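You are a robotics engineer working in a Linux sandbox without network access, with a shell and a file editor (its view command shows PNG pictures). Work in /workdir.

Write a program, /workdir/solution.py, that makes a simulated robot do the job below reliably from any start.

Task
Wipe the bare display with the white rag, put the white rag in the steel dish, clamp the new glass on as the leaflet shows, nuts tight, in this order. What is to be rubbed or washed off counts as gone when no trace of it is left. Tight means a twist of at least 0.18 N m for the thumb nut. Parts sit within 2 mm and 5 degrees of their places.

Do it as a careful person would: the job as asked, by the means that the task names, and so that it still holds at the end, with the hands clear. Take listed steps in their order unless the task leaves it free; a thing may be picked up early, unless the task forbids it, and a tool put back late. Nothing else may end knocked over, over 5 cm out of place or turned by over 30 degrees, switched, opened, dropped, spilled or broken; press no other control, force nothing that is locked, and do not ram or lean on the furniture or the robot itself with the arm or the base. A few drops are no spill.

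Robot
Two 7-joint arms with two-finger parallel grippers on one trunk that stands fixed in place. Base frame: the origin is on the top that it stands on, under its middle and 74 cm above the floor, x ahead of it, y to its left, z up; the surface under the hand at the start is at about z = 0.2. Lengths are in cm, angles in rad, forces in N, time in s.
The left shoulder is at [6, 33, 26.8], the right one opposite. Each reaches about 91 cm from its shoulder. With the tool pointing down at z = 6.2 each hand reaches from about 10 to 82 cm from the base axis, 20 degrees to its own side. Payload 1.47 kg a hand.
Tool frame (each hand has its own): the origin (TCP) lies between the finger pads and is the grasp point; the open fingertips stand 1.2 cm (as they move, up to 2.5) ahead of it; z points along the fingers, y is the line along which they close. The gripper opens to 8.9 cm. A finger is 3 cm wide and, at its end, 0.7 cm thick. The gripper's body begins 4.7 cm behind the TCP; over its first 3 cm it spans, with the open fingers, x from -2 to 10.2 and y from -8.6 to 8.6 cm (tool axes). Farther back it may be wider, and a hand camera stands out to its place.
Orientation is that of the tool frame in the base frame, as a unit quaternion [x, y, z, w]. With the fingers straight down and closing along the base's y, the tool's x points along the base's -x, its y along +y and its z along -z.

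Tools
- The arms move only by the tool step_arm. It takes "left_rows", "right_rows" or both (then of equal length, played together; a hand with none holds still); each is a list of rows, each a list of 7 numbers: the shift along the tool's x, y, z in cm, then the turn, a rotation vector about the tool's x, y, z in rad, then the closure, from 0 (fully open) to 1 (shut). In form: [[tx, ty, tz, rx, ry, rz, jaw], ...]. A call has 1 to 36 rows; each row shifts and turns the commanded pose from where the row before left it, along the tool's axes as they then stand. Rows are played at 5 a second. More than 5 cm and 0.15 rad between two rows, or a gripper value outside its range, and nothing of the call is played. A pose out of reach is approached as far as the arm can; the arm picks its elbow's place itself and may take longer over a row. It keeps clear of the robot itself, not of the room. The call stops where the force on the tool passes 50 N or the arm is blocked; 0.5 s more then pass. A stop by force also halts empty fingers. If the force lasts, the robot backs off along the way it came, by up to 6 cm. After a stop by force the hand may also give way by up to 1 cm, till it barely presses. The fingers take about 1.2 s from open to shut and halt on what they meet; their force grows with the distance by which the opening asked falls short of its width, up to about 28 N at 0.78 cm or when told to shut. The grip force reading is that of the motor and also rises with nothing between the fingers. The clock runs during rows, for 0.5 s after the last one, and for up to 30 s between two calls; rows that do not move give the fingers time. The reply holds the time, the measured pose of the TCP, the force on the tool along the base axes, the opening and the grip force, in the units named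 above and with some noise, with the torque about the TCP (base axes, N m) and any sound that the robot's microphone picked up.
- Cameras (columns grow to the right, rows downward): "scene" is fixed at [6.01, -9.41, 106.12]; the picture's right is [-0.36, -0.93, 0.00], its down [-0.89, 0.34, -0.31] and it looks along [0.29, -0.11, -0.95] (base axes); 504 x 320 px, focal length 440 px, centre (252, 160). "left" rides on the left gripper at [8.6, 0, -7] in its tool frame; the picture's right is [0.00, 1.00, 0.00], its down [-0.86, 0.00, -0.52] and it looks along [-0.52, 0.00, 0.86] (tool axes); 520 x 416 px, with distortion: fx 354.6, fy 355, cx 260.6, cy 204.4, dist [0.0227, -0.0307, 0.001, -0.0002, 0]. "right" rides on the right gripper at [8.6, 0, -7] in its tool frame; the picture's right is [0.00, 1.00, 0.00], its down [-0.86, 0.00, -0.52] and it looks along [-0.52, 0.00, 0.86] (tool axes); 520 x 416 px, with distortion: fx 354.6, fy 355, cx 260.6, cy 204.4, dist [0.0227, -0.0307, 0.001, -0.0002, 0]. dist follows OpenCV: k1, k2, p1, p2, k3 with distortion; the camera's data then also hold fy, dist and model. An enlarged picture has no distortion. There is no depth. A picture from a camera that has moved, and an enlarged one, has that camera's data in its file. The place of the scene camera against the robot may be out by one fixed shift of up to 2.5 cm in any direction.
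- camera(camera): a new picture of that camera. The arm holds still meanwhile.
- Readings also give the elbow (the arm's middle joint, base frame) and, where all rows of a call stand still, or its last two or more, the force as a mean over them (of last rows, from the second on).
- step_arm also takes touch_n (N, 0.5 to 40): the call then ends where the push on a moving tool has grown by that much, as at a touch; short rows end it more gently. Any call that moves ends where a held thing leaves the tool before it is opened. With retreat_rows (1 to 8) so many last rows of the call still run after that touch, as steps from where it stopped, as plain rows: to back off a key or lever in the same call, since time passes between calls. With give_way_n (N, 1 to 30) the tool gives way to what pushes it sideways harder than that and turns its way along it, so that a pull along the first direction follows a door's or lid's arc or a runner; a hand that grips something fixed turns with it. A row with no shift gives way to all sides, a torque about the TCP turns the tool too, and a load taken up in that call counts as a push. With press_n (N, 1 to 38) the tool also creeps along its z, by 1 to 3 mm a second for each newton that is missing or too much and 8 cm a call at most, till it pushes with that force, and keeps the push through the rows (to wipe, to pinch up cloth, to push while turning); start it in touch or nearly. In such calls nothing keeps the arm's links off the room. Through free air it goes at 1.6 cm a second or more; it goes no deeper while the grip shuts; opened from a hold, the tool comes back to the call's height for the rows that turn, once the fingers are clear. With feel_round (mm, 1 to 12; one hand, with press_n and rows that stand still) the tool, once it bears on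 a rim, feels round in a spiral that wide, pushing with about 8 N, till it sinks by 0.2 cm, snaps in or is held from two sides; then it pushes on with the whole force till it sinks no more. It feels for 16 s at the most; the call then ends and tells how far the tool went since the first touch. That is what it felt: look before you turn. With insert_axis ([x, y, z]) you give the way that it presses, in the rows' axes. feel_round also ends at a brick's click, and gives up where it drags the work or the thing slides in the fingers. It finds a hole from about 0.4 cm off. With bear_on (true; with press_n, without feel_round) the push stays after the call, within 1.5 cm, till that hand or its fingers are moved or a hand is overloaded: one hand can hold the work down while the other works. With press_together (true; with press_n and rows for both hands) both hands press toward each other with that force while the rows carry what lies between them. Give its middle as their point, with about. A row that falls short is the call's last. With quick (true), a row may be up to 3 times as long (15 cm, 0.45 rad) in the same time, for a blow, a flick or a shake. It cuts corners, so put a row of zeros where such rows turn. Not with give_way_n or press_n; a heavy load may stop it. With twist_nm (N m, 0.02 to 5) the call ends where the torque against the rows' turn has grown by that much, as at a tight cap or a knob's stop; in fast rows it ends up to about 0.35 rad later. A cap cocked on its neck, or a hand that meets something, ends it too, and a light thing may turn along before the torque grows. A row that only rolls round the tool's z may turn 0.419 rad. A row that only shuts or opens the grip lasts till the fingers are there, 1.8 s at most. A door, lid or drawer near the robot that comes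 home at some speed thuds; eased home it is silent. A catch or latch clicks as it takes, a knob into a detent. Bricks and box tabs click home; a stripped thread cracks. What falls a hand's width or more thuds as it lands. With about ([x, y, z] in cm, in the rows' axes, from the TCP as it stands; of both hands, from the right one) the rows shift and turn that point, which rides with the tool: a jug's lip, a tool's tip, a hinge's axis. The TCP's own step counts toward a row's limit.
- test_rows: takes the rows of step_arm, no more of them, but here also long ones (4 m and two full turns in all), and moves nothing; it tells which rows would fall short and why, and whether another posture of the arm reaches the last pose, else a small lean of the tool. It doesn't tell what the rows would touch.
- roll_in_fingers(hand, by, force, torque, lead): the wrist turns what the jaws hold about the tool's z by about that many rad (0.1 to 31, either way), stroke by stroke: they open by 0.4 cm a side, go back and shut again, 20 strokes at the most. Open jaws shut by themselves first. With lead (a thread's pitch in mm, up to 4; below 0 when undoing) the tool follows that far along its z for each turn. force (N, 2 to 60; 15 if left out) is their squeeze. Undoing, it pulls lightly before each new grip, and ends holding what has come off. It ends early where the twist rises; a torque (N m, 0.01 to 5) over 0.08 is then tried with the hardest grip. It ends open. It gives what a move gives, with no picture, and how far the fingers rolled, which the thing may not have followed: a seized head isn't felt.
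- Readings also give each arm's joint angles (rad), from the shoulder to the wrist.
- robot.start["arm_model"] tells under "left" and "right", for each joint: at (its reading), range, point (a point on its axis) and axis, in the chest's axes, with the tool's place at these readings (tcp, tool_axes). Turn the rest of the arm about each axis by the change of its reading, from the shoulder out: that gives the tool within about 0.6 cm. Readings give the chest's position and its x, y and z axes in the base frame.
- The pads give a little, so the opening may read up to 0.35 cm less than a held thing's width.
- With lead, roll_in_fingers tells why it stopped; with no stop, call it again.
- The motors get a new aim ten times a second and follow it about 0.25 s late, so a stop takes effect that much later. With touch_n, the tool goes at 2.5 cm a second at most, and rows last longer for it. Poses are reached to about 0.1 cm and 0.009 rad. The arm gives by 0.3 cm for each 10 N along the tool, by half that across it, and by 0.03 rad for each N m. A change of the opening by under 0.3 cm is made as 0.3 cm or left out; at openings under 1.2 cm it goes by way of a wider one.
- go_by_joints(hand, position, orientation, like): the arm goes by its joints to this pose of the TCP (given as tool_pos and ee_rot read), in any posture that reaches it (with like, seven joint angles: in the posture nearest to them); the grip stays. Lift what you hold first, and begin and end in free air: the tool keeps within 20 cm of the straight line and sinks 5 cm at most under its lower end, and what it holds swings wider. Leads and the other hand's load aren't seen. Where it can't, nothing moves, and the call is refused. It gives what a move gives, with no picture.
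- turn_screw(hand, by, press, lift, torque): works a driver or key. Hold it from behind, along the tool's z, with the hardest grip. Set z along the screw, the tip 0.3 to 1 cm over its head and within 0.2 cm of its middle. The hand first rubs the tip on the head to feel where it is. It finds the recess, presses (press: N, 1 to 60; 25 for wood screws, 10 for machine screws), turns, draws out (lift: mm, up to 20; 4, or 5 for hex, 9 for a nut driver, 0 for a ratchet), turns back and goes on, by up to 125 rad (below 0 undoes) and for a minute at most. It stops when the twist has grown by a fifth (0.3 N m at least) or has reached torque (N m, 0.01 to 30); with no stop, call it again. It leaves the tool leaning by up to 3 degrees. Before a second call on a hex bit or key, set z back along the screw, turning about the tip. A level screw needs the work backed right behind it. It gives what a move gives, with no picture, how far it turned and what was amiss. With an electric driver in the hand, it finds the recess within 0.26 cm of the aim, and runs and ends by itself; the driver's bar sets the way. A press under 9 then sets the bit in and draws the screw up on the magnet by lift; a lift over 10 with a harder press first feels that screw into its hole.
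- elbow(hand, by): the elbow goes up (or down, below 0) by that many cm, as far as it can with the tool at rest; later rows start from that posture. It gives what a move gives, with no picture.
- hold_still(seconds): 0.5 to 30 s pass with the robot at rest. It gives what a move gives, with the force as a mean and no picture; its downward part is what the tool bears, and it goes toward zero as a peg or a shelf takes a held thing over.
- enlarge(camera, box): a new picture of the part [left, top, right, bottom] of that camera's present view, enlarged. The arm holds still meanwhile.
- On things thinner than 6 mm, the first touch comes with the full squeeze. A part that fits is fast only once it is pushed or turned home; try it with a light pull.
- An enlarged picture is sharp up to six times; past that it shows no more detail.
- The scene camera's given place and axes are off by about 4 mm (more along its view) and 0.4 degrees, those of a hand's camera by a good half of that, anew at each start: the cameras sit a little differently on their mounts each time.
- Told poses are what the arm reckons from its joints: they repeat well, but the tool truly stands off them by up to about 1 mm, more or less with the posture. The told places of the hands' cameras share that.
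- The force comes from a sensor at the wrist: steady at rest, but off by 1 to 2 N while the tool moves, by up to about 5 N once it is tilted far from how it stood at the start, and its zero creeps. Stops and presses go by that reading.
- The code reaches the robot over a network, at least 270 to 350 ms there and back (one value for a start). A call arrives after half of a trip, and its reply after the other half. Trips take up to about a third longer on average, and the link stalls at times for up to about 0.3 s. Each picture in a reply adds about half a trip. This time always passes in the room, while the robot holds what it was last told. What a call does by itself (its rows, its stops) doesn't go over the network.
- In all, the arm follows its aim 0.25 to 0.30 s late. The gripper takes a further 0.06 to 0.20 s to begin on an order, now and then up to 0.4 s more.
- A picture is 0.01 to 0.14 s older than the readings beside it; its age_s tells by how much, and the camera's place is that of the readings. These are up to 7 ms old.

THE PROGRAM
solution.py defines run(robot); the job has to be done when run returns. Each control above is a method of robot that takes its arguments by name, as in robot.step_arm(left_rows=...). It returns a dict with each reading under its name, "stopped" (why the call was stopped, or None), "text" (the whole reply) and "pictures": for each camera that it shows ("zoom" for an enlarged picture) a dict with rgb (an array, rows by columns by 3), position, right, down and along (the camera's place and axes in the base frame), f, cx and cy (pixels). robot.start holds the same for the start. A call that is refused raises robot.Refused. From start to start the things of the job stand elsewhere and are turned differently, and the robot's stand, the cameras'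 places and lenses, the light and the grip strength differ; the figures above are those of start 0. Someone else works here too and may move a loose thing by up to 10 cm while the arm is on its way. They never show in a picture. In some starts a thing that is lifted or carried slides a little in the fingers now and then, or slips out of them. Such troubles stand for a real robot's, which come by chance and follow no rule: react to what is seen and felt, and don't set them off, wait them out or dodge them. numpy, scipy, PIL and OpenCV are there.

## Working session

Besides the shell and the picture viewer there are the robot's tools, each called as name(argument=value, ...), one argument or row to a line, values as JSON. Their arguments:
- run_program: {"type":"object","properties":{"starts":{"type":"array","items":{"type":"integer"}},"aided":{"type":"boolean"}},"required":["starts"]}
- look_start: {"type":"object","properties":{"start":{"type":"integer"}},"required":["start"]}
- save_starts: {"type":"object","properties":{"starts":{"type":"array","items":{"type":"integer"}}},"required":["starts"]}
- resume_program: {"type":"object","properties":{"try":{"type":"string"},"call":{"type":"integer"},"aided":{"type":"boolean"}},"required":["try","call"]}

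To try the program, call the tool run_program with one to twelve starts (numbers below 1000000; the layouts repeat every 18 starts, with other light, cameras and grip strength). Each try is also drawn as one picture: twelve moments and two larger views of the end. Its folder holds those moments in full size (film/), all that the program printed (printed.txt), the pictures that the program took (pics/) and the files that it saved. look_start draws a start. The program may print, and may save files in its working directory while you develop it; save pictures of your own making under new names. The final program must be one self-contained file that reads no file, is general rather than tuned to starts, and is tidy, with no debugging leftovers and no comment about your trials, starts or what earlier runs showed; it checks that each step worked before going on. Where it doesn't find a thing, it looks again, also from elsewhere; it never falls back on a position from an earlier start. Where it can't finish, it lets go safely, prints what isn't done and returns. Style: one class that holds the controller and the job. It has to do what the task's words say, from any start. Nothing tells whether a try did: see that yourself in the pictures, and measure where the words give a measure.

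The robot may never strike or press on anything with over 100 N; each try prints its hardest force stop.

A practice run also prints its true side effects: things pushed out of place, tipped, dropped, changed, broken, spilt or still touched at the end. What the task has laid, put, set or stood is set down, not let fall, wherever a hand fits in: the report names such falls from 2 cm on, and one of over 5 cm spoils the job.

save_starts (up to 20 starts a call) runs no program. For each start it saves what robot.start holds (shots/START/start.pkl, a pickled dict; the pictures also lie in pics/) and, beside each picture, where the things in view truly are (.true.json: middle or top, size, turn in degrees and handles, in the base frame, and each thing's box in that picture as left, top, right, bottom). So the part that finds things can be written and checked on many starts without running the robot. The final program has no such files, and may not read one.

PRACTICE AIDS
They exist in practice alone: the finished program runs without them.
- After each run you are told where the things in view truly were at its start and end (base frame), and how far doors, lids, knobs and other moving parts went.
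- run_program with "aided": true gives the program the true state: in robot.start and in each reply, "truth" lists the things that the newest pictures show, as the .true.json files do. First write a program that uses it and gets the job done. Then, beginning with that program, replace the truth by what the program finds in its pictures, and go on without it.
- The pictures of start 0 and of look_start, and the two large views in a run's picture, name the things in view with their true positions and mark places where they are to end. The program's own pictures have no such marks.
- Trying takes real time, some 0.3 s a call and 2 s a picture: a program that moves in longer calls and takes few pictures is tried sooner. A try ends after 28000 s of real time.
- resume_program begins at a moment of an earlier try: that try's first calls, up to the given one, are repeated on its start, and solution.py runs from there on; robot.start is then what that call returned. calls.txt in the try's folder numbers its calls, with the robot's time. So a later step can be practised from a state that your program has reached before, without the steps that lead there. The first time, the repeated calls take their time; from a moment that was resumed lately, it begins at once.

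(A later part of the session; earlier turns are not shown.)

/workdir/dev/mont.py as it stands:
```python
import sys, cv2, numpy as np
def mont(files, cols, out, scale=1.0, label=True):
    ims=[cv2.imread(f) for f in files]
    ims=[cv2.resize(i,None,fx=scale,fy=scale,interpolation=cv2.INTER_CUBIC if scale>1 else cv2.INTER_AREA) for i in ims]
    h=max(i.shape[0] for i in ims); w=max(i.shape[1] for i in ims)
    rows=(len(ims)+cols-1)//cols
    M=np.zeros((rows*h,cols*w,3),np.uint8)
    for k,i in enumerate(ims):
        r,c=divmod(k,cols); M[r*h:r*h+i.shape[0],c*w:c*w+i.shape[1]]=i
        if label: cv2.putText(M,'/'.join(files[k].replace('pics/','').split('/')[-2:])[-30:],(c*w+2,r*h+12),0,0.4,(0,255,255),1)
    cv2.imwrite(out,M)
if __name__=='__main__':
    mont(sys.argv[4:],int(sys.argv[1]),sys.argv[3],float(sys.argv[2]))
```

View /workdir/dev/m.png

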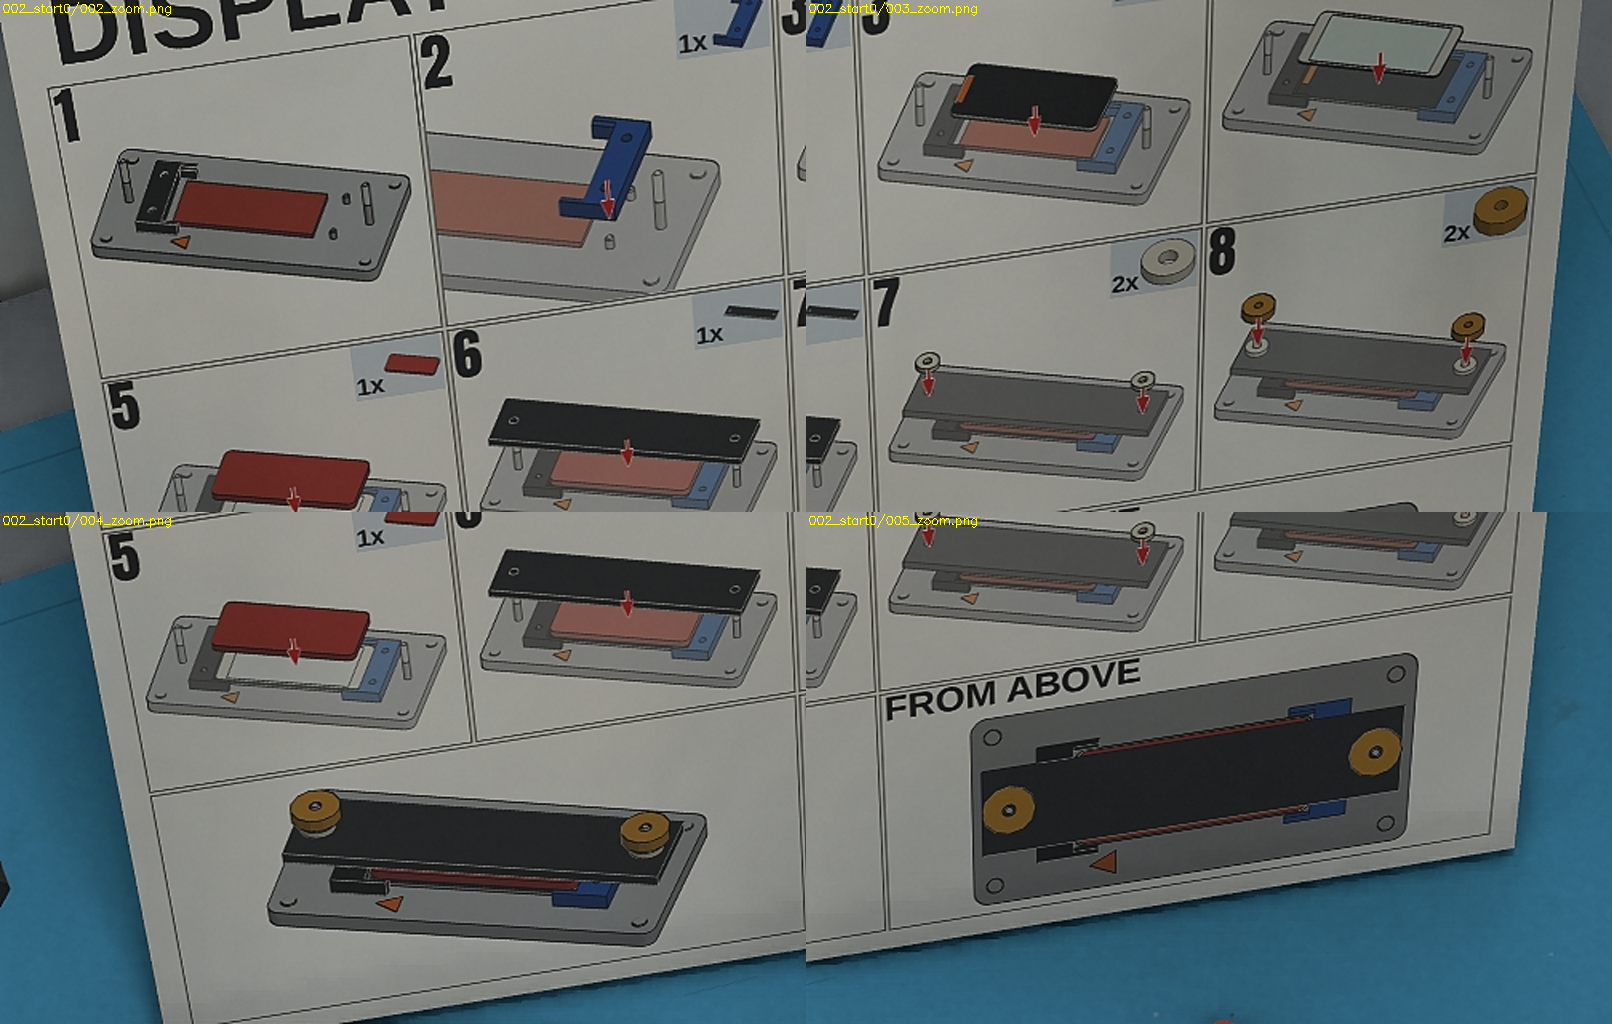

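View /workdir/dev/m2.png

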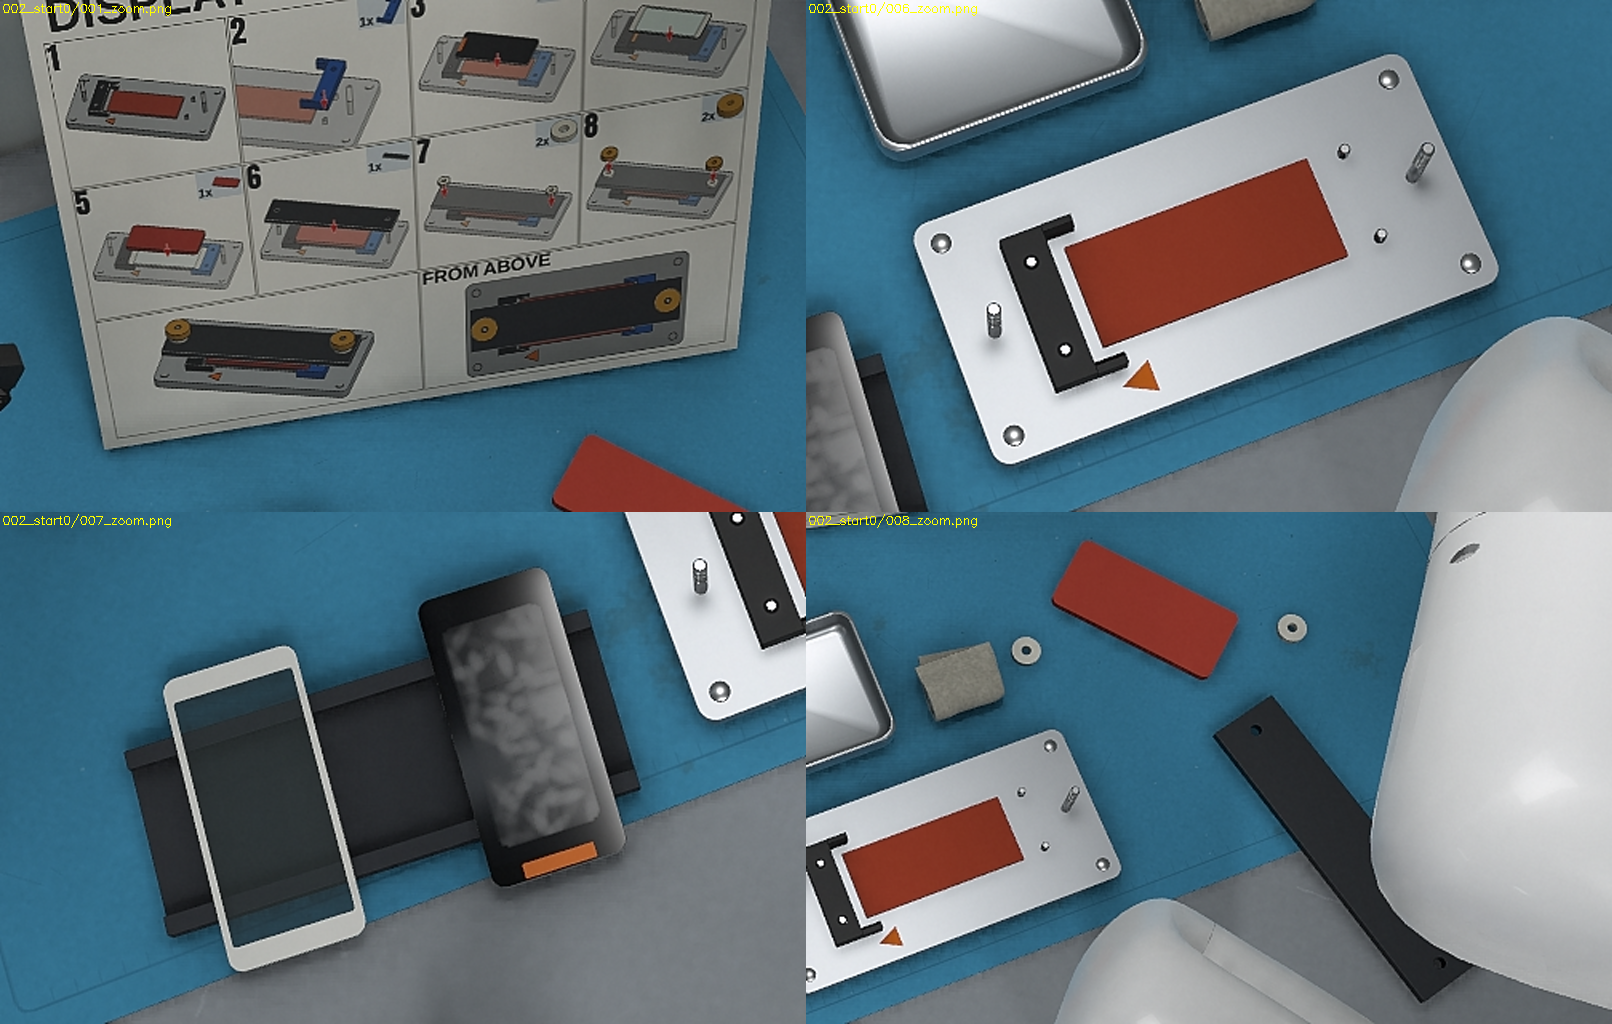

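```bash
cd /workdir; ls shots/0 shots/0/pics; python3 dev/mont.py 3 1.1 dev/m.png $(for i in 0 1 2 3 4 5 6 7 8; do echo shots/$i/pics/000_scene.png; done);  python3 dev/mont.py 3 1.1 dev/m2.png $(for i in 9 10 11 12 13 14 15 16 17; do echo shots/$i/pics/000_scene.png; done)
python3 - <<'EOF'
import json,pickle
for i in range(18):
    s=pickle.load(open(f'/workdir/shots/{i}/start.pkl','rb'))
    print(i, s['left_tool_pos'], s['right_tool_pos'], s['left_ee_rot'], s['right_ee_rot'], s['chest position'], s['pictures']['scene']['position'], s['pictures']['scene']['f'], s['pictures']['left']['f'], s['left_width'])
    seen={}
    for c in ('scene','left','right'):
        for t in json.load(open(f'/workdir/shots/{i}/pics/000_{c}.true.json'))['things']:
            seen[(t['name'],tuple(t.get('centre',t.get('top'))))]=t
    for k,t in seen.items():
        print('    ',t['name'],k[1],t.get('size'),t.get('yaw'),t.get('tilt'),t.get('foot_top_z'),t.get('top_z',''))
EOF
```

```text
shots/0:
pics
start.pkl

shots/0/pics:
000_left.json
000_left.png
000_left.true.json
000_right.json
000_right.png
000_right.true.json
000_scene.json
000_scene.png
000_scene.true.json
0 [46.29, -1.8, 26.7] [35.65, -53.26, 32.26] [0.0, 1.0, 0.0, 0.0] [0.0, 1.0, 0.0, 0.0] [0.0, 0.0, 26.8] [  6.01  -9.41 106.12] 439.6 354.6 8.88
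     white rag (38.9, -31.4, 1.5) None None None None 2.7
     bare display (25.2, -6.4, 1.5) [12.4, 5.7, 0.3] -3.0 0 [1.3, 1.6] 
     dish (41.5, -19.8, 0.6) [11.9, 9.4] -90.0 None None 
     end guide (29.3, -68.9, 0.7) [3.2, 6.8, 1.2] 98.0 4 [0.0, 1.5] 
     cover glass (25.8, 4.6, 1.4) [12.4, 5.7, 0.2] -3.0 0 [1.3, 1.5] 
     silicone pad (39.5, -45.8, 0.6) [12.2, 5.5, 0.7] 40.0 0 [0.2, 0.9] 
     pressure plate (19.2, -51.3, 0.6) [22.0, 5.0, 0.8] 13.0 1 [0.0, 1.2] 
     nylon washer (39.6, -36.8, 0.5) [2.0, 2.0, 0.5] -12.0 0 [0.2, 0.7] 
     nylon washer (34.6, -54.9, 0.5) [2.0, 2.0, 0.5] 113.0 0 [0.2, 0.7] 
     thumb nut (47.2, -4.2, 0.9) [2.8, 2.8, 1.4] 62.0 0 [0.2, 1.6] 
     thumb nut (42.7, 9.1, 0.9) [2.8, 2.8, 1.4] -75.0 0 [0.2, 1.6] 
     steel dish (41.5, -19.8, 1.3) [12.5, 10.0, 2.2] -90.0 0 [0.2, 2.4] 
     glass rest (25.6, -0.4, 0.8) [20.0, 7.8, 1.1] -93.0 0 [0.2, 1.3] 
     leaflet (61.4, -36.8, 13.5) [42.0, 19.3, 26.5] -101.0 0 [0.2, 26.7] 
     stock carton (65.1, 26.4, 7.5) [19.0, 10.0, 3.0] 3.0 0 [6.0, 9.0] 
     stock carton (65.3, 26.7, 4.5) [19.0, 10.0, 3.0] 0.0 0 [3.0, 6.0] 
1 [39.0, -3.64, 29.51] [8.62, -72.99, 26.94] [0.0, 1.0, -0.001, 0.001] [0.0, 1.0, -0.001, 0.0] [-0.01, -0.0, 26.8] [  1.86 -44.79 106.93] 431.4 354.6 8.88
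     white rag (38.9, -26.3, 1.5) None None None None 2.7
     bare display (27.8, 4.2, 1.5) [12.4, 5.7, 0.3] -7.0 0 [1.3, 1.6] 
     dish (41.5, -14.8, 0.6) [11.9, 9.4] -90.0 None None 
     end guide (29.5, -52.3, 0.8) [3.2, 6.8, 1.2] -50.0 0 [0.2, 1.4] 
     cover glass (29.2, 15.1, 1.4) [12.4, 5.7, 0.2] -7.0 0 [1.3, 1.5] 
     silicone pad (44.2, -38.4, 0.6) [12.2, 5.5, 0.7] -108.0 0 [0.2, 0.9] 
     pressure plate (19.9, -42.7, 0.6) [22.0, 5.0, 0.8] -97.0 3 [0.0, 1.2] 
     nylon washer (52.5, -52.1, 0.5) [2.0, 2.0, 0.5] 175.0 0 [0.2, 0.7] 
     nylon washer (36.6, -57.0, 0.5) [2.0, 2.0, 0.5] 56.0 0 [0.2, 0.7] 
     thumb nut (40.3, 7.3, 0.9) [2.8, 2.8, 1.4] -169.0 0 [0.2, 1.6] 
     thumb nut (45.6, -4.8, 0.9) [2.8, 2.8, 1.4] -149.0 0 [0.2, 1.6] 
     steel dish (41.5, -14.8, 1.3) [12.5, 10.0, 2.2] -90.0 0 [0.2, 2.4] 
     glass rest (28.6, 10.1, 0.8) [20.0, 7.8, 1.1] -97.0 0 [0.2, 1.3] 
     leaflet (64.0, -27.3, 13.5) [42.0, 19.3, 26.5] -98.0 0 [0.2, 26.7] 
2 [31.85, -3.63, 36.99] [7.8, -73.04, 32.33] [0.0, 1.0, 0.0, 0.0] [0.0, 1.0, 0.0, 0.0] [-0.01, -0.01, 26.8] [  1.19 -14.91 105.31] 415.0 354.6 8.88
     white rag (38.9, -26.3, 1.5) None None None None 2.7
     bare display (35.2, -1.9, 1.5) [12.4, 5.7, 0.3] 10.0 0 [1.3, 1.6] 
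     dish (43.8, -14.9, 0.6) [11.9, 9.4] 91.0 None None 
     end guide (33.5, -56.5, 0.8) [3.2, 6.8, 1.2] -88.0 0 [0.2, 1.4] 
     cover glass (33.2, 8.9, 1.4) [12.4, 5.7, 0.2] 10.0 0 [1.3, 1.5] 
     silicone pad (37.1, -40.1, 0.6) [12.2, 5.5, 0.7] -91.0 0 [0.2, 0.9] 
     pressure plate (21.6, -49.5, 0.6) [22.0, 5.0, 0.8] -107.0 0 [0.2, 1.0] 
     nylon washer (35.1, -49.5, 0.5) [2.0, 2.0, 0.5] 21.0 0 [0.2, 0.7] 
     nylon washer (49.0, -32.1, 0.5) [2.0, 2.0, 0.5] 99.0 0 [0.2, 0.7] 
     thumb nut (46.5, -4.2, 0.9) [2.8, 2.8, 1.4] 55.0 0 [0.2, 1.6] 
     thumb nut (20.2, -12.3, 0.9) [2.8, 2.8, 1.4] 162.0 0 [0.2, 1.6] 
     glass rest (34.1, 4.0, 0.8) [20.0, 7.8, 1.1] -80.0 0 [0.2, 1.3] 
     steel dish (43.8, -14.9, 1.3) [12.5, 10.0, 2.2] 91.0 0 [0.2, 2.4] 
3 [46.27, 0.37, 36.91] [43.08, -45.61, 27.51] [0.0, 1.0, 0.0, 0.0] [0.001, 1.0, 0.0, 0.0] [0.0, 0.01, 26.79] [  6.77  -7.88 101.19] 360.3 354.6 8.88
     white rag (38.9, -26.4, 1.5) None None None None 2.7
     bare display (30.9, 2.0, 1.5) [12.4, 5.7, 0.3] 15.0 0 [1.3, 1.6] 
     dish (42.5, -16.5, 0.6) [11.9, 9.4] 175.0 None None 
     cover glass (28.0, 12.6, 1.4) [12.4, 5.7, 0.2] 15.0 0 [1.3, 1.5] 
     silicone pad (35.2, -41.2, 0.6) [12.2, 5.5, 0.7] -68.0 0 [0.2, 0.9] 
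     pressure plate (21.7, -45.1, 0.6) [22.0, 5.0, 0.8] -90.0 0 [0.2, 1.0] 
     nylon washer (42.0, -7.1, 0.5) [2.0, 2.0, 0.5] -74.0 0 [0.2, 0.7] 
     nylon washer (47.0, -25.6, 0.5) [2.0, 2.0, 0.5] -16.0 0 [0.2, 0.7] 
     thumb nut (45.0, -35.9, 0.9) [2.8, 2.8, 1.4] 165.0 0 [0.2, 1.6] 
     thumb nut (46.1, 0.8, 0.9) [2.8, 2.8, 1.4] -15.0 0 [0.2, 1.6] 
     leaflet (63.2, -24.7, 13.5) [42.0, 19.3, 26.5] -83.0 0 [0.2, 26.7] 
     steel dish (42.5, -16.5, 1.3) [12.5, 10.0, 2.2] 175.0 0 [0.2, 2.4] 
     glass rest (29.3, 7.8, 0.8) [20.0, 7.8, 1.1] -75.0 0 [0.2, 1.3] 
4 [46.25, -0.51, 33.3] [18.59, -71.07, 35.53] [0.001, 1.0, 0.0, 0.0] [0.0, 1.0, -0.001, 0.0] [0.01, -0.0, 26.79] [  7.17 -14.5  108.26] 304.0 354.6 8.88
     white rag (38.9, -31.4, 1.5) None None None None 2.7
     bare display (20.9, -7.6, 1.5) [12.4, 5.7, 0.3] -4.0 0 [1.3, 1.6] 
     dish (41.5, -19.8, 0.6) [11.9, 9.4] -90.0 None None 
     end guide (42.7, -59.5, 0.8) [3.2, 6.8, 1.2] -178.0 0 [0.2, 1.4] 
     cover glass (21.8, 3.4, 1.4) [12.4, 5.7, 0.2] -4.0 0 [1.3, 1.5] 
     silicone pad (40.4, -43.2, 0.6) [12.2, 5.5, 0.7] 169.0 0 [0.2, 0.9] 
     pressure plate (20.1, -56.4, 0.6) [22.0, 5.0, 0.8] 10.0 0 [0.2, 1.0] 
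     nylon washer (26.3, -67.7, 0.5) [2.0, 2.0, 0.5] -171.0 0 [0.2, 0.7] 
     nylon washer (45.2, -67.3, 0.5) [2.0, 2.0, 0.5] 40.0 0 [0.2, 0.7] 
     thumb nut (19.1, -19.7, 0.7) [2.8, 2.8, 1.4] 140.0 0 [0.0, 1.4] 
     thumb nut (41.8, 7.6, 0.9) [2.8, 2.8, 1.4] 42.0 0 [0.2, 1.6] 
     leaflet (62.8, -18.5, 13.5) [42.0, 19.3, 26.5] -90.0 0 [0.2, 26.7] 
     steel dish (41.5, -19.8, 1.3) [12.5, 10.0, 2.2] -90.0 0 [0.2, 2.4] 
     glass rest (21.4, -1.6, 0.8) [20.0, 7.8, 1.1] -94.0 0 [0.2, 1.3] 
     stock carton (65.1, 26.4, 7.5) [19.0, 10.0, 3.0] 3.0 0 [6.0, 9.0] 
     stock carton (65.3, 26.7, 4.5) [19.0, 10.0, 3.0] 0.0 0 [3.0, 6.0] 
5 [46.28, -0.02, 28.71] [36.05, -38.16, 34.9] [0.0, 1.0, 0.0, 0.0] [0.0, 1.0, 0.0, 0.0] [0.01, -0.01, 26.79] [  8.69  10.93 103.16] 398.3 354.6 8.88
     white rag (38.9, -26.3, 1.5) None None None None 2.7
     bare display (23.1, -2.0, 1.5) [12.4, 5.7, 0.3] -16.0 0 [1.3, 1.6] 
     dish (42.9, -11.6, 0.6) [11.9, 9.4] 78.0 None None 
     end guide (48.1, -54.6, 0.8) [3.2, 6.8, 1.2] 160.0 0 [0.2, 1.4] 
     cover glass (26.1, 8.6, 1.4) [12.4, 5.7, 0.2] -16.0 0 [1.3, 1.5] 
     silicone pad (37.7, -39.7, 0.6) [12.2, 5.5, 0.7] -85.0 0 [0.2, 0.9] 
     pressure plate (19.5, -45.9, 0.6) [22.0, 5.0, 0.8] -97.0 3 [0.0, 1.2] 
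     nylon washer (45.0, -24.9, 0.5) [2.0, 2.0, 0.5] 22.0 0 [0.2, 0.7] 
     nylon washer (35.7, -64.8, 0.3) [2.0, 2.0, 0.5] -153.0 0 [0.0, 0.5] 
     thumb nut (26.2, 20.7, 0.9) [2.8, 2.8, 1.4] -111.0 0 [0.2, 1.6] 
     thumb nut (39.9, 11.8, 0.9) [2.8, 2.8, 1.4] -20.0 0 [0.2, 1.6] 
     leaflet (63.4, -11.7, 13.5) [42.0, 19.3, 26.5] -83.0 0 [0.2, 26.7] 
     steel dish (42.9, -11.6, 1.3) [12.5, 10.0, 2.2] 78.0 0 [0.2, 2.4] 
     glass rest (24.7, 3.8, 0.8) [20.0, 7.8, 1.1] -106.0 0 [0.2, 1.3] 
     stock carton (65.1, 31.4, 7.5) [19.0, 10.0, 3.0] 3.0 0 [6.0, 9.0] 
     stock carton (65.3, 31.7, 4.5) [19.0, 10.0, 3.0] 0.0 0 [3.0, 6.0] 
6 [38.48, -7.24, 31.61] [6.81, -73.03, 36.16] [0.0, 1.0, 0.0, 0.0] [0.0, 1.0, 0.0, 0.0] [0.02, 0.02, 26.82] [-16.54 -15.38 138.06] 439.6 354.6 8.87
     white rag (33.9, -31.3, 1.5) None None None None 2.7
     bare display (17.1, -1.6, 1.5) [12.4, 5.7, 0.3] 1.0 0 [1.3, 1.6] 
     dish (36.5, -19.8, 0.6) [11.9, 9.4] -90.0 None None 
     end guide (42.1, -62.2, 0.8) [3.2, 6.8, 1.2] -79.0 0 [0.2, 1.4] 
     cover glass (16.9, 9.4, 1.4) [12.4, 5.7, 0.2] 1.0 0 [1.3, 1.5] 
     silicone pad (24.6, -44.9, 0.6) [12.2, 5.5, 0.7] -82.0 0 [0.2, 0.9] 
     pressure plate (15.4, -61.6, 0.6) [22.0, 5.0, 0.8] -177.0 0 [0.2, 1.0] 
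     nylon washer (33.1, -43.6, 0.5) [2.0, 2.0, 0.5] 71.0 0 [0.2, 0.7] 
     thumb nut (32.9, -3.9, 0.9) [2.8, 2.8, 1.4] 105.0 0 [0.2, 1.6] 
     thumb nut (27.8, 0.9, 0.9) [2.8, 2.8, 1.4] 0.0 0 [0.2, 1.6] 
     leaflet (57.6, -16.4, 13.5) [42.0, 19.3, 26.5] -85.0 0 [0.2, 26.7] 
     steel dish (36.5, -19.8, 1.3) [12.5, 10.0, 2.2] -90.0 0 [0.2, 2.4] 
     glass rest (17.0, 4.4, 0.8) [20.0, 7.8, 1.1] -89.0 0 [0.2, 1.3] 
7 [46.3, 1.6, 34.74] [25.2, -68.13, 29.64] [0.001, 1.0, 0.0, 0.0] [0.0, 1.0, 0.0, 0.0] [-0.0, 0.0, 26.8] [  8.28 -11.53 109.35] 353.5 354.6 8.88
     white rag (38.9, -21.4, 1.5) None None None None 2.7
     bare display (29.6, 9.2, 1.5) [12.4, 5.7, 0.3] 23.0 0 [1.3, 1.6] 
     dish (41.5, -9.8, 0.6) [11.9, 9.4] -90.0 None None 
     end guide (23.1, -55.1, 0.8) [3.2, 6.8, 1.2] -136.0 0 [0.2, 1.4] 
     cover glass (25.2, 19.3, 1.4) [12.4, 5.7, 0.2] 23.0 0 [1.3, 1.5] 
     silicone pad (38.8, -32.7, 0.6) [12.2, 5.5, 0.7] -115.0 0 [0.2, 0.9] 
     pressure plate (19.7, -34.1, 0.6) [22.0, 5.0, 0.8] -88.0 4 [0.0, 1.2] 
     nylon washer (44.5, -44.9, 0.5) [2.0, 2.0, 0.5] 93.0 0 [0.2, 0.7] 
     nylon washer (31.8, -49.5, 0.5) [2.0, 2.0, 0.5] -41.0 0 [0.2, 0.7] 
     thumb nut (33.5, 0.3, 0.9) [2.8, 2.8, 1.4] 75.0 0 [0.2, 1.6] 
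     thumb nut (42.0, 7.1, 0.9) [2.8, 2.8, 1.4] 33.0 0 [0.2, 1.6] 
     leaflet (65.3, -14.0, 13.5) [42.0, 19.3, 26.5] -94.0 0 [0.2, 26.7] 
     steel dish (41.5, -9.8, 1.3) [12.5, 10.0, 2.2] -90.0 0 [0.2, 2.4] 
     glass rest (27.2, 14.7, 0.8) [20.0, 7.8, 1.1] -67.0 0 [0.2, 1.3] 
8 [49.88, -2.47, 29.31] [8.27, -72.93, 26.17] [0.001, 1.0, 0.0, 0.0] [0.001, 1.0, 0.001, 0.0] [0.0, 0.02, 26.81] [ -4.6   -9.33 139.54] 439.6 354.6 8.88
     white rag (38.9, -26.4, 1.5) None None None None 2.7
     bare display (24.1, -0.9, 1.5) [12.4, 5.7, 0.3] -14.0 0 [1.3, 1.6] 
     dish (42.5, -8.4, 0.6) [11.9, 9.4] -179.0 None None 
     end guide (44.4, -33.3, 0.8) [3.2, 6.8, 1.2] 25.0 0 [0.2, 1.4] 
     cover glass (26.8, 9.8, 1.4) [12.4, 5.7, 0.2] -14.0 0 [1.3, 1.5] 
     silicone pad (40.2, -44.1, 0.6) [12.2, 5.5, 0.7] -22.0 0 [0.2, 0.9] 
     pressure plate (19.6, -54.9, 0.6) [22.0, 5.0, 0.8] -121.0 1 [0.0, 1.2] 
     nylon washer (38.1, -60.6, 0.5) [2.0, 2.0, 0.5] 148.0 0 [0.2, 0.7] 
     thumb nut (20.1, -14.7, 0.9) [2.8, 2.8, 1.4] 90.0 0 [0.2, 1.6] 
     thumb nut (40.5, 4.5, 0.9) [2.8, 2.8, 1.4] 125.0 0 [0.2, 1.6] 
     leaflet (64.2, -18.1, 13.5) [42.0, 19.3, 26.5] -98.0 0 [0.2, 26.7] 
     steel dish (42.5, -8.4, 1.3) [12.5, 10.0, 2.2] -179.0 0 [0.2, 2.4] 
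     glass rest (25.6, 4.9, 0.8) [20.0, 7.8, 1.1] -104.0 0 [0.2, 1.3] 
     stock carton (65.1, 31.4, 7.5) [19.0, 10.0, 3.0] 3.0 0 [6.0, 9.0] 
     stock carton (65.3, 31.7, 4.5) [19.0, 10.0, 3.0] 0.0 0 [3.0, 6.0] 
9 [46.3, -1.46, 28.73] [18.65, -71.07, 36.45] [0.0, 1.0, 0.001, 0.0] [-0.001, 1.0, -0.002, -0.001] [-0.01, -0.01, 26.81] [ -4.33   5.95 135.29] 439.6 354.6 8.88
     white rag (38.9, -31.3, 1.5) None None None None 2.7
     bare display (23.6, -3.2, 1.5) [12.4, 5.7, 0.3] 10.0 0 [1.3, 1.6] 
     dish (39.6, -18.7, 0.6) [11.9, 9.4] -80.0 None None 
     end guide (42.3, -67.3, 0.8) [3.2, 6.8, 1.2] 36.0 0 [0.2, 1.4] 
     cover glass (21.6, 7.6, 1.4) [12.4, 5.7, 0.2] 10.0 0 [1.3, 1.5] 
     silicone pad (39.8, -43.8, 0.6) [12.2, 5.5, 0.7] -94.0 0 [0.2, 0.9] 
     pressure plate (28.8, -59.0, 0.6) [22.0, 5.0, 0.8] 88.0 0 [0.2, 1.0] 
     thumb nut (34.4, -3.3, 0.9) [2.8, 2.8, 1.4] 92.0 0 [0.2, 1.6] 
     thumb nut (39.0, -5.5, 0.9) [2.8, 2.8, 1.4] -86.0 0 [0.2, 1.6] 
     leaflet (63.9, -17.6, 13.5) [42.0, 19.3, 26.5] -96.0 0 [0.2, 26.7] 
     steel dish (39.6, -18.7, 1.3) [12.5, 10.0, 2.2] -80.0 0 [0.2, 2.4] 
     glass rest (22.5, 2.7, 0.8) [20.0, 7.8, 1.1] -80.0 0 [0.2, 1.3] 
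     stock carton (65.1, 26.4, 7.5) [19.0, 10.0, 3.0] 3.0 0 [6.0, 9.0] 
     stock carton (65.3, 26.7, 4.5) [19.0, 10.0, 3.0] 0.0 0 [3.0, 6.0] 
     stock carton (65.5, 27.0, 1.5) [19.0, 10.0, 3.0] -2.0 0 [0.0, 3.0] 
10 [39.12, -3.15, 31.66] [38.32, -51.37, 31.58] [0.0, 1.0, -0.001, 0.0] [0.0, 1.0, 0.0, 0.0] [-0.0, -0.01, 26.8] [ 12.51 -20.91 105.48] 308.7 354.6 8.88
     white rag (38.9, -26.3, 1.5) None None None None 2.7
     bare display (27.9, 0.8, 1.5) [12.4, 5.7, 0.3] 24.0 0 [1.3, 1.6] 
     dish (41.5, -14.8, 0.6) [11.9, 9.4] -90.0 None None 
     end guide (41.0, -42.4, 0.8) [3.2, 6.8, 1.2] -4.0 0 [0.2, 1.4] 
     cover glass (23.4, 10.8, 1.4) [12.4, 5.7, 0.2] 24.0 0 [1.3, 1.5] 
     silicone pad (32.8, -41.3, 0.6) [12.2, 5.5, 0.7] -96.0 0 [0.2, 0.9] 
     pressure plate (22.6, -53.2, 0.6) [22.0, 5.0, 0.8] 103.0 0 [0.2, 1.0] 
     nylon washer (49.6, -32.9, 0.5) [2.0, 2.0, 0.5] -119.0 0 [0.2, 0.7] 
     nylon washer (31.8, -57.8, 0.5) [2.0, 2.0, 0.5] -159.0 0 [0.2, 0.7] 
     thumb nut (43.4, 9.8, 0.9) [2.8, 2.8, 1.4] -111.0 0 [0.2, 1.6] 
     thumb nut (40.5, -2.2, 0.9) [2.8, 2.8, 1.4] 111.0 0 [0.2, 1.6] 
     steel dish (41.5, -14.8, 1.3) [12.5, 10.0, 2.2] -90.0 0 [0.2, 2.4] 
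     glass rest (25.5, 6.3, 0.8) [20.0, 7.8, 1.1] -66.0 0 [0.2, 1.3] 
     leaflet (65.1, -22.6, 13.5) [42.0, 19.3, 26.5] -93.0 0 [0.2, 26.7] 
11 [46.26, -0.93, 34.05] [37.26, -46.23, 31.36] [0.0, 1.0, 0.001, 0.0] [0.0, 1.0, 0.0, 0.0] [0.01, 0.01, 26.82] [  2.31 -17.51 108.59] 395.8 354.6 8.89
     white rag (38.9, -26.3, 1.5) None None None None 2.7
     bare display (20.2, 2.6, 1.5) [12.4, 5.7, 0.3] -13.0 0 [1.3, 1.6] 
     dish (41.5, -14.8, 0.6) [11.9, 9.4] -90.0 None None 
     end guide (35.1, -59.5, 0.8) [3.2, 6.8, 1.2] -66.0 0 [0.2, 1.4] 
     cover glass (22.6, 13.3, 1.4) [12.4, 5.7, 0.2] -13.0 0 [1.3, 1.5] 
     silicone pad (45.2, -41.6, 0.6) [12.2, 5.5, 0.7] 129.0 0 [0.2, 0.9] 
     pressure plate (19.6, -58.3, 0.6) [22.0, 5.0, 0.8] 133.0 1 [0.0, 1.2] 
     nylon washer (48.1, -56.0, 0.5) [2.0, 2.0, 0.5] 157.0 0 [0.2, 0.7] 
     thumb nut (36.7, 17.2, 0.9) [2.8, 2.8, 1.4] 102.0 0 [0.2, 1.6] 
     thumb nut (22.1, -6.9, 0.9) [2.8, 2.8, 1.4] -56.0 0 [0.2, 1.6] 
     steel dish (41.5, -14.8, 1.3) [12.5, 10.0, 2.2] -90.0 0 [0.2, 2.4] 
     leaflet (64.3, -27.4, 13.5) [42.0, 19.3, 26.5] -88.0 0 [0.2, 26.7] 
     glass rest (21.5, 8.5, 0.8) [20.0, 7.8, 1.1] -103.0 0 [0.2, 1.3] 
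12 [46.14, 3.28, 23.98] [40.41, -41.94, 27.48] [0.001, 1.0, 0.0, 0.0] [0.003, 1.0, 0.001, 0.001] [0.01, 0.01, 26.81] [ 4.07  8.66 95.32] 400.5 354.6 8.89
     white rag (38.9, -21.3, 1.5) None None None None 2.7
     bare display (24.4, 1.8, 1.5) [12.4, 5.7, 0.3] 17.0 0 [1.3, 1.6] 
     dish (41.5, -9.8, 0.6) [11.9, 9.4] -90.0 None None 
     end guide (47.1, -45.8, 0.8) [3.2, 6.8, 1.2] 50.0 0 [0.2, 1.4] 
     cover glass (21.3, 12.3, 1.4) [12.4, 5.7, 0.2] 17.0 0 [1.3, 1.5] 
     silicone pad (35.6, -36.0, 0.6) [12.2, 5.5, 0.7] -113.0 0 [0.2, 0.9] 
     pressure plate (24.7, -41.1, 0.6) [22.0, 5.0, 0.8] -86.0 0 [0.2, 1.0] 
     nylon washer (45.4, -21.3, 0.5) [2.0, 2.0, 0.5] 80.0 0 [0.2, 0.7] 
     nylon washer (39.3, -26.1, 0.5) [2.0, 2.0, 0.5] -143.0 0 [0.2, 0.7] 
     thumb nut (19.3, -18.8, 0.8) [2.8, 2.8, 1.4] 79.0 8 [-0.1, 1.7] 
     thumb nut (45.1, 1.0, 0.9) [2.8, 2.8, 1.4] -46.0 0 [0.2, 1.6] 
     leaflet (63.0, -8.0, 13.5) [42.0, 19.3, 26.5] -80.0 0 [0.2, 26.7] 
     steel dish (41.5, -9.8, 1.3) [12.5, 10.0, 2.2] -90.0 0 [0.2, 2.4] 
     glass rest (22.7, 7.5, 0.8) [20.0, 7.8, 1.1] -73.0 0 [0.2, 1.3] 
     stock carton (65.1, 36.4, 7.5) [19.0, 10.0, 3.0] 3.0 0 [6.0, 9.0] 
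     stock carton (65.3, 36.7, 4.5) [19.0, 10.0, 3.0] 0.0 0 [3.0, 6.0] 
13 [31.73, -4.36, 37.02] [6.79, -73.03, 28.02] [0.001, 1.0, 0.0, 0.0] [0.0, 1.0, 0.0, 0.0] [-0.02, -0.01, 26.79] [-35.01  41.39  69.13] 429.1 354.6 8.88
     white rag (33.9, -26.4, 1.5) None None None None 2.7
     bare display (17.8, 0.0, 1.5) [12.4, 5.7, 0.3] 12.0 0 [1.3, 1.6] 
     dish (36.5, -14.8, 0.6) [11.9, 9.4] -90.0 None None 
     end guide (36.7, -34.2, 0.8) [3.2, 6.8, 1.2] 88.0 0 [0.2, 1.4] 
     cover glass (15.5, 10.7, 1.4) [12.4, 5.7, 0.2] 12.0 0 [1.3, 1.5] 
     silicone pad (37.4, -56.5, 0.6) [12.2, 5.5, 0.7] 94.0 0 [0.2, 0.9] 
     pressure plate (17.2, -48.2, 0.6) [22.0, 5.0, 0.8] -100.0 0 [0.2, 1.0] 
     nylon washer (26.2, -54.5, 0.5) [2.0, 2.0, 0.5] -86.0 0 [0.2, 0.7] 
     nylon washer (31.4, -45.3, 0.5) [2.0, 2.0, 0.5] -173.0 0 [0.2, 0.7] 
     thumb nut (34.7, 22.3, 0.9) [2.8, 2.8, 1.4] -3.0 0 [0.2, 1.6] 
     thumb nut (14.7, -17.3, 0.9) [2.8, 2.8, 1.4] -105.0 14 [-0.2, 2.0] 
     steel dish (36.5, -14.8, 1.3) [12.5, 10.0, 2.2] -90.0 0 [0.2, 2.4] 
     glass rest (16.5, 5.8, 0.8) [20.0, 7.8, 1.1] -78.0 0 [0.2, 1.3] 
14 [46.32, -0.49, 29.37] [43.38, -35.84, 31.64] [-0.001, 1.0, 0.0, 0.0] [0.0, 1.0, 0.0, 0.0] [-0.01, -0.0, 26.81] [ 3.52 12.01 98.97] 382.6 354.6 8.88
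     white rag (33.9, -21.3, 1.5) None None None None 2.7
     bare display (28.3, 7.0, 1.5) [12.4, 5.7, 0.3] 31.0 0 [1.3, 1.6] 
     dish (36.1, -10.9, 0.6) [11.9, 9.4] -18.0 None None 
     end guide (39.8, -43.7, 0.8) [3.2, 6.8, 1.2] -175.0 0 [0.2, 1.4] 
     cover glass (22.6, 16.4, 1.4) [12.4, 5.7, 0.2] 31.0 0 [1.3, 1.5] 
     silicone pad (27.3, -40.3, 0.6) [12.2, 5.5, 0.7] -94.0 0 [0.2, 0.9] 
     pressure plate (18.0, -47.7, 0.6) [22.0, 5.0, 0.8] -87.0 0 [0.2, 1.0] 
     nylon washer (17.0, -2.6, 0.5) [2.0, 2.0, 0.5] -121.0 0 [0.2, 0.7] 
     nylon washer (38.3, -53.1, 0.5) [2.0, 2.0, 0.5] -129.0 0 [0.2, 0.7] 
     thumb nut (14.8, -15.5, 0.9) [2.8, 2.8, 1.4] -29.0 16 [-0.3, 2.1] 
     thumb nut (44.6, 6.3, 0.9) [2.8, 2.8, 1.4] -127.0 0 [0.2, 1.6] 
     leaflet (59.5, -13.7, 13.5) [42.0, 19.3, 26.5] -93.0 0 [0.2, 26.7] 
     steel dish (36.1, -10.9, 1.3) [12.5, 10.0, 2.2] -18.0 0 [0.2, 2.4] 
     glass rest (25.2, 12.1, 0.8) [20.0, 7.8, 1.1] -59.0 0 [0.2, 1.3] 
15 [38.7, -5.83, 30.84] [18.65, -70.97, 29.45] [0.0, 1.0, 0.0, 0.001] [0.0, 1.0, 0.0, -0.001] [0.03, 0.0, 26.8] [-10.34 -45.58 137.15] 439.6 354.6 8.88
     white rag (38.9, -26.3, 1.5) None None None None 2.7
     bare display (26.7, -0.6, 1.5) [12.4, 5.7, 0.3] -13.0 0 [1.3, 1.6] 
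     dish (41.5, -14.8, 0.6) [11.9, 9.4] -90.0 None None 
     end guide (46.0, -61.6, 0.8) [3.2, 6.8, 1.2] -14.0 0 [0.2, 1.4] 
     cover glass (29.3, 10.1, 1.4) [12.4, 5.7, 0.2] -13.0 0 [1.3, 1.5] 
     silicone pad (41.4, -42.4, 0.6) [12.2, 5.5, 0.7] 31.0 0 [0.2, 0.9] 
     pressure plate (23.0, -48.8, 0.6) [22.0, 5.0, 0.8] -118.0 0 [0.2, 1.0] 
     nylon washer (40.6, -31.6, 0.5) [2.0, 2.0, 0.5] 1.0 0 [0.2, 0.7] 
     nylon washer (27.6, -63.5, 0.4) [2.0, 2.0, 0.5] 55.0 8 [-0.1, 0.8] 
     thumb nut (47.6, -2.9, 0.9) [2.8, 2.8, 1.4] 118.0 0 [0.2, 1.6] 
     thumb nut (53.4, 0.3, 0.9) [2.8, 2.8, 1.4] 134.0 0 [0.2, 1.6] 
     steel dish (41.5, -14.8, 1.3) [12.5, 10.0, 2.2] -90.0 0 [0.2, 2.4] 
     glass rest (28.1, 5.2, 0.8) [20.0, 7.8, 1.1] -103.0 0 [0.2, 1.3] 
     leaflet (62.5, -25.6, 13.5) [42.0, 19.3, 26.5] -94.0 0 [0.2, 26.7] 
16 [50.98, 0.46, 28.89] [9.93, -62.13, 34.16] [0.0, 1.0, 0.0, 0.0] [0.0, 1.0, 0.0, -0.001] [0.01, 0.01, 26.8] [ -2.74  -0.29 140.48] 419.1 354.6 8.87
     white rag (38.9, -21.3, 1.5) None None None None 2.7
     bare display (19.6, 3.1, 1.4) [12.4, 5.7, 0.3] 3.0 2 [1.0, 1.8] 
     dish (41.5, -9.8, 0.6) [11.9, 9.4] -90.0 None None 
     end guide (29.0, -53.7, 0.8) [3.2, 6.8, 1.2] 104.0 0 [0.2, 1.4] 
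     cover glass (19.1, 14.1, 1.3) [12.4, 5.7, 0.2] 3.0 2 [1.0, 1.7] 
     silicone pad (29.6, -42.3, 0.6) [12.2, 5.5, 0.7] -101.0 0 [0.2, 0.9] 
     pressure plate (20.1, -42.8, 0.6) [22.0, 5.0, 0.8] -85.0 0 [0.2, 1.0] 
     nylon washer (38.4, -31.4, 0.5) [2.0, 2.0, 0.5] 49.0 0 [0.2, 0.7] 
     thumb nut (50.7, 5.0, 0.9) [2.8, 2.8, 1.4] -113.0 0 [0.2, 1.6] 
     thumb nut (35.0, 13.0, 0.9) [2.8, 2.8, 1.4] -165.0 0 [0.2, 1.6] 
     steel dish (41.5, -9.8, 1.3) [12.5, 10.0, 2.2] -90.0 0 [0.2, 2.4] 
     leaflet (62.7, -26.5, 13.5) [42.0, 19.3, 26.5] -104.0 0 [0.2, 26.7] 
     glass rest (19.3, 9.1, 0.7) [20.0, 7.8, 1.1] -87.0 2 [0.0, 1.5] 
     stock carton (65.1, 36.4, 7.5) [19.0, 10.0, 3.0] 3.0 0 [6.0, 9.0] 
17 [46.25, -0.78, 32.61] [6.79, -73.0, 27.9] [0.001, 1.0, 0.001, 0.0] [0.001, 1.0, 0.002, 0.0] [-0.01, 0.01, 26.78] [  3.34  -1.57 105.74] 423.0 354.6 8.88
     white rag (38.9, -31.3, 1.5) None None None None 2.7
     bare display (19.5, -3.3, 1.5) [12.4, 5.7, 0.3] -31.0 0 [1.3, 1.6] 
     dish (41.5, -19.8, 0.6) [11.9, 9.4] -90.0 None None 
     end guide (41.9, -43.8, 0.8) [3.2, 6.8, 1.2] -18.0 0 [0.2, 1.4] 
     cover glass (25.1, 6.1, 1.4) [12.4, 5.7, 0.2] -31.0 0 [1.3, 1.5] 
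     silicone pad (33.0, -43.2, 0.6) [12.2, 5.5, 0.7] -86.0 0 [0.2, 0.9] 
     pressure plate (19.4, -61.4, 0.6) [22.0, 5.0, 0.8] 166.0 1 [0.0, 1.2] 
     nylon washer (50.3, -60.1, 0.5) [2.0, 2.0, 0.5] 61.0 0 [0.2, 0.7] 
     nylon washer (40.3, -59.9, 0.5) [2.0, 2.0, 0.5] 155.0 0 [0.2, 0.7] 
     thumb nut (30.2, 15.9, 0.9) [2.8, 2.8, 1.4] 10.0 0 [0.2, 1.6] 
     thumb nut (31.8, -12.1, 0.9) [2.8, 2.8, 1.4] 9.0 0 [0.2, 1.6] 
     steel dish (41.5, -19.8, 1.3) [12.5, 10.0, 2.2] -90.0 0 [0.2, 2.4] 
     leaflet (58.9, -28.2, 13.5) [42.0, 19.3, 26.5] -87.0 0 [0.2, 26.7] 
     glass rest (22.6, 1.8, 0.8) [20.0, 7.8, 1.1] -121.0 0 [0.2, 1.3] 
     stock carton (65.1, 26.4, 7.5) [19.0, 10.0, 3.0] 3.0 0 [6.0, 9.0] 
     stock carton (65.3, 26.7, 4.5) [19.0, 10.0, 3.0] 0.0 0 [3.0, 6.0] 
```

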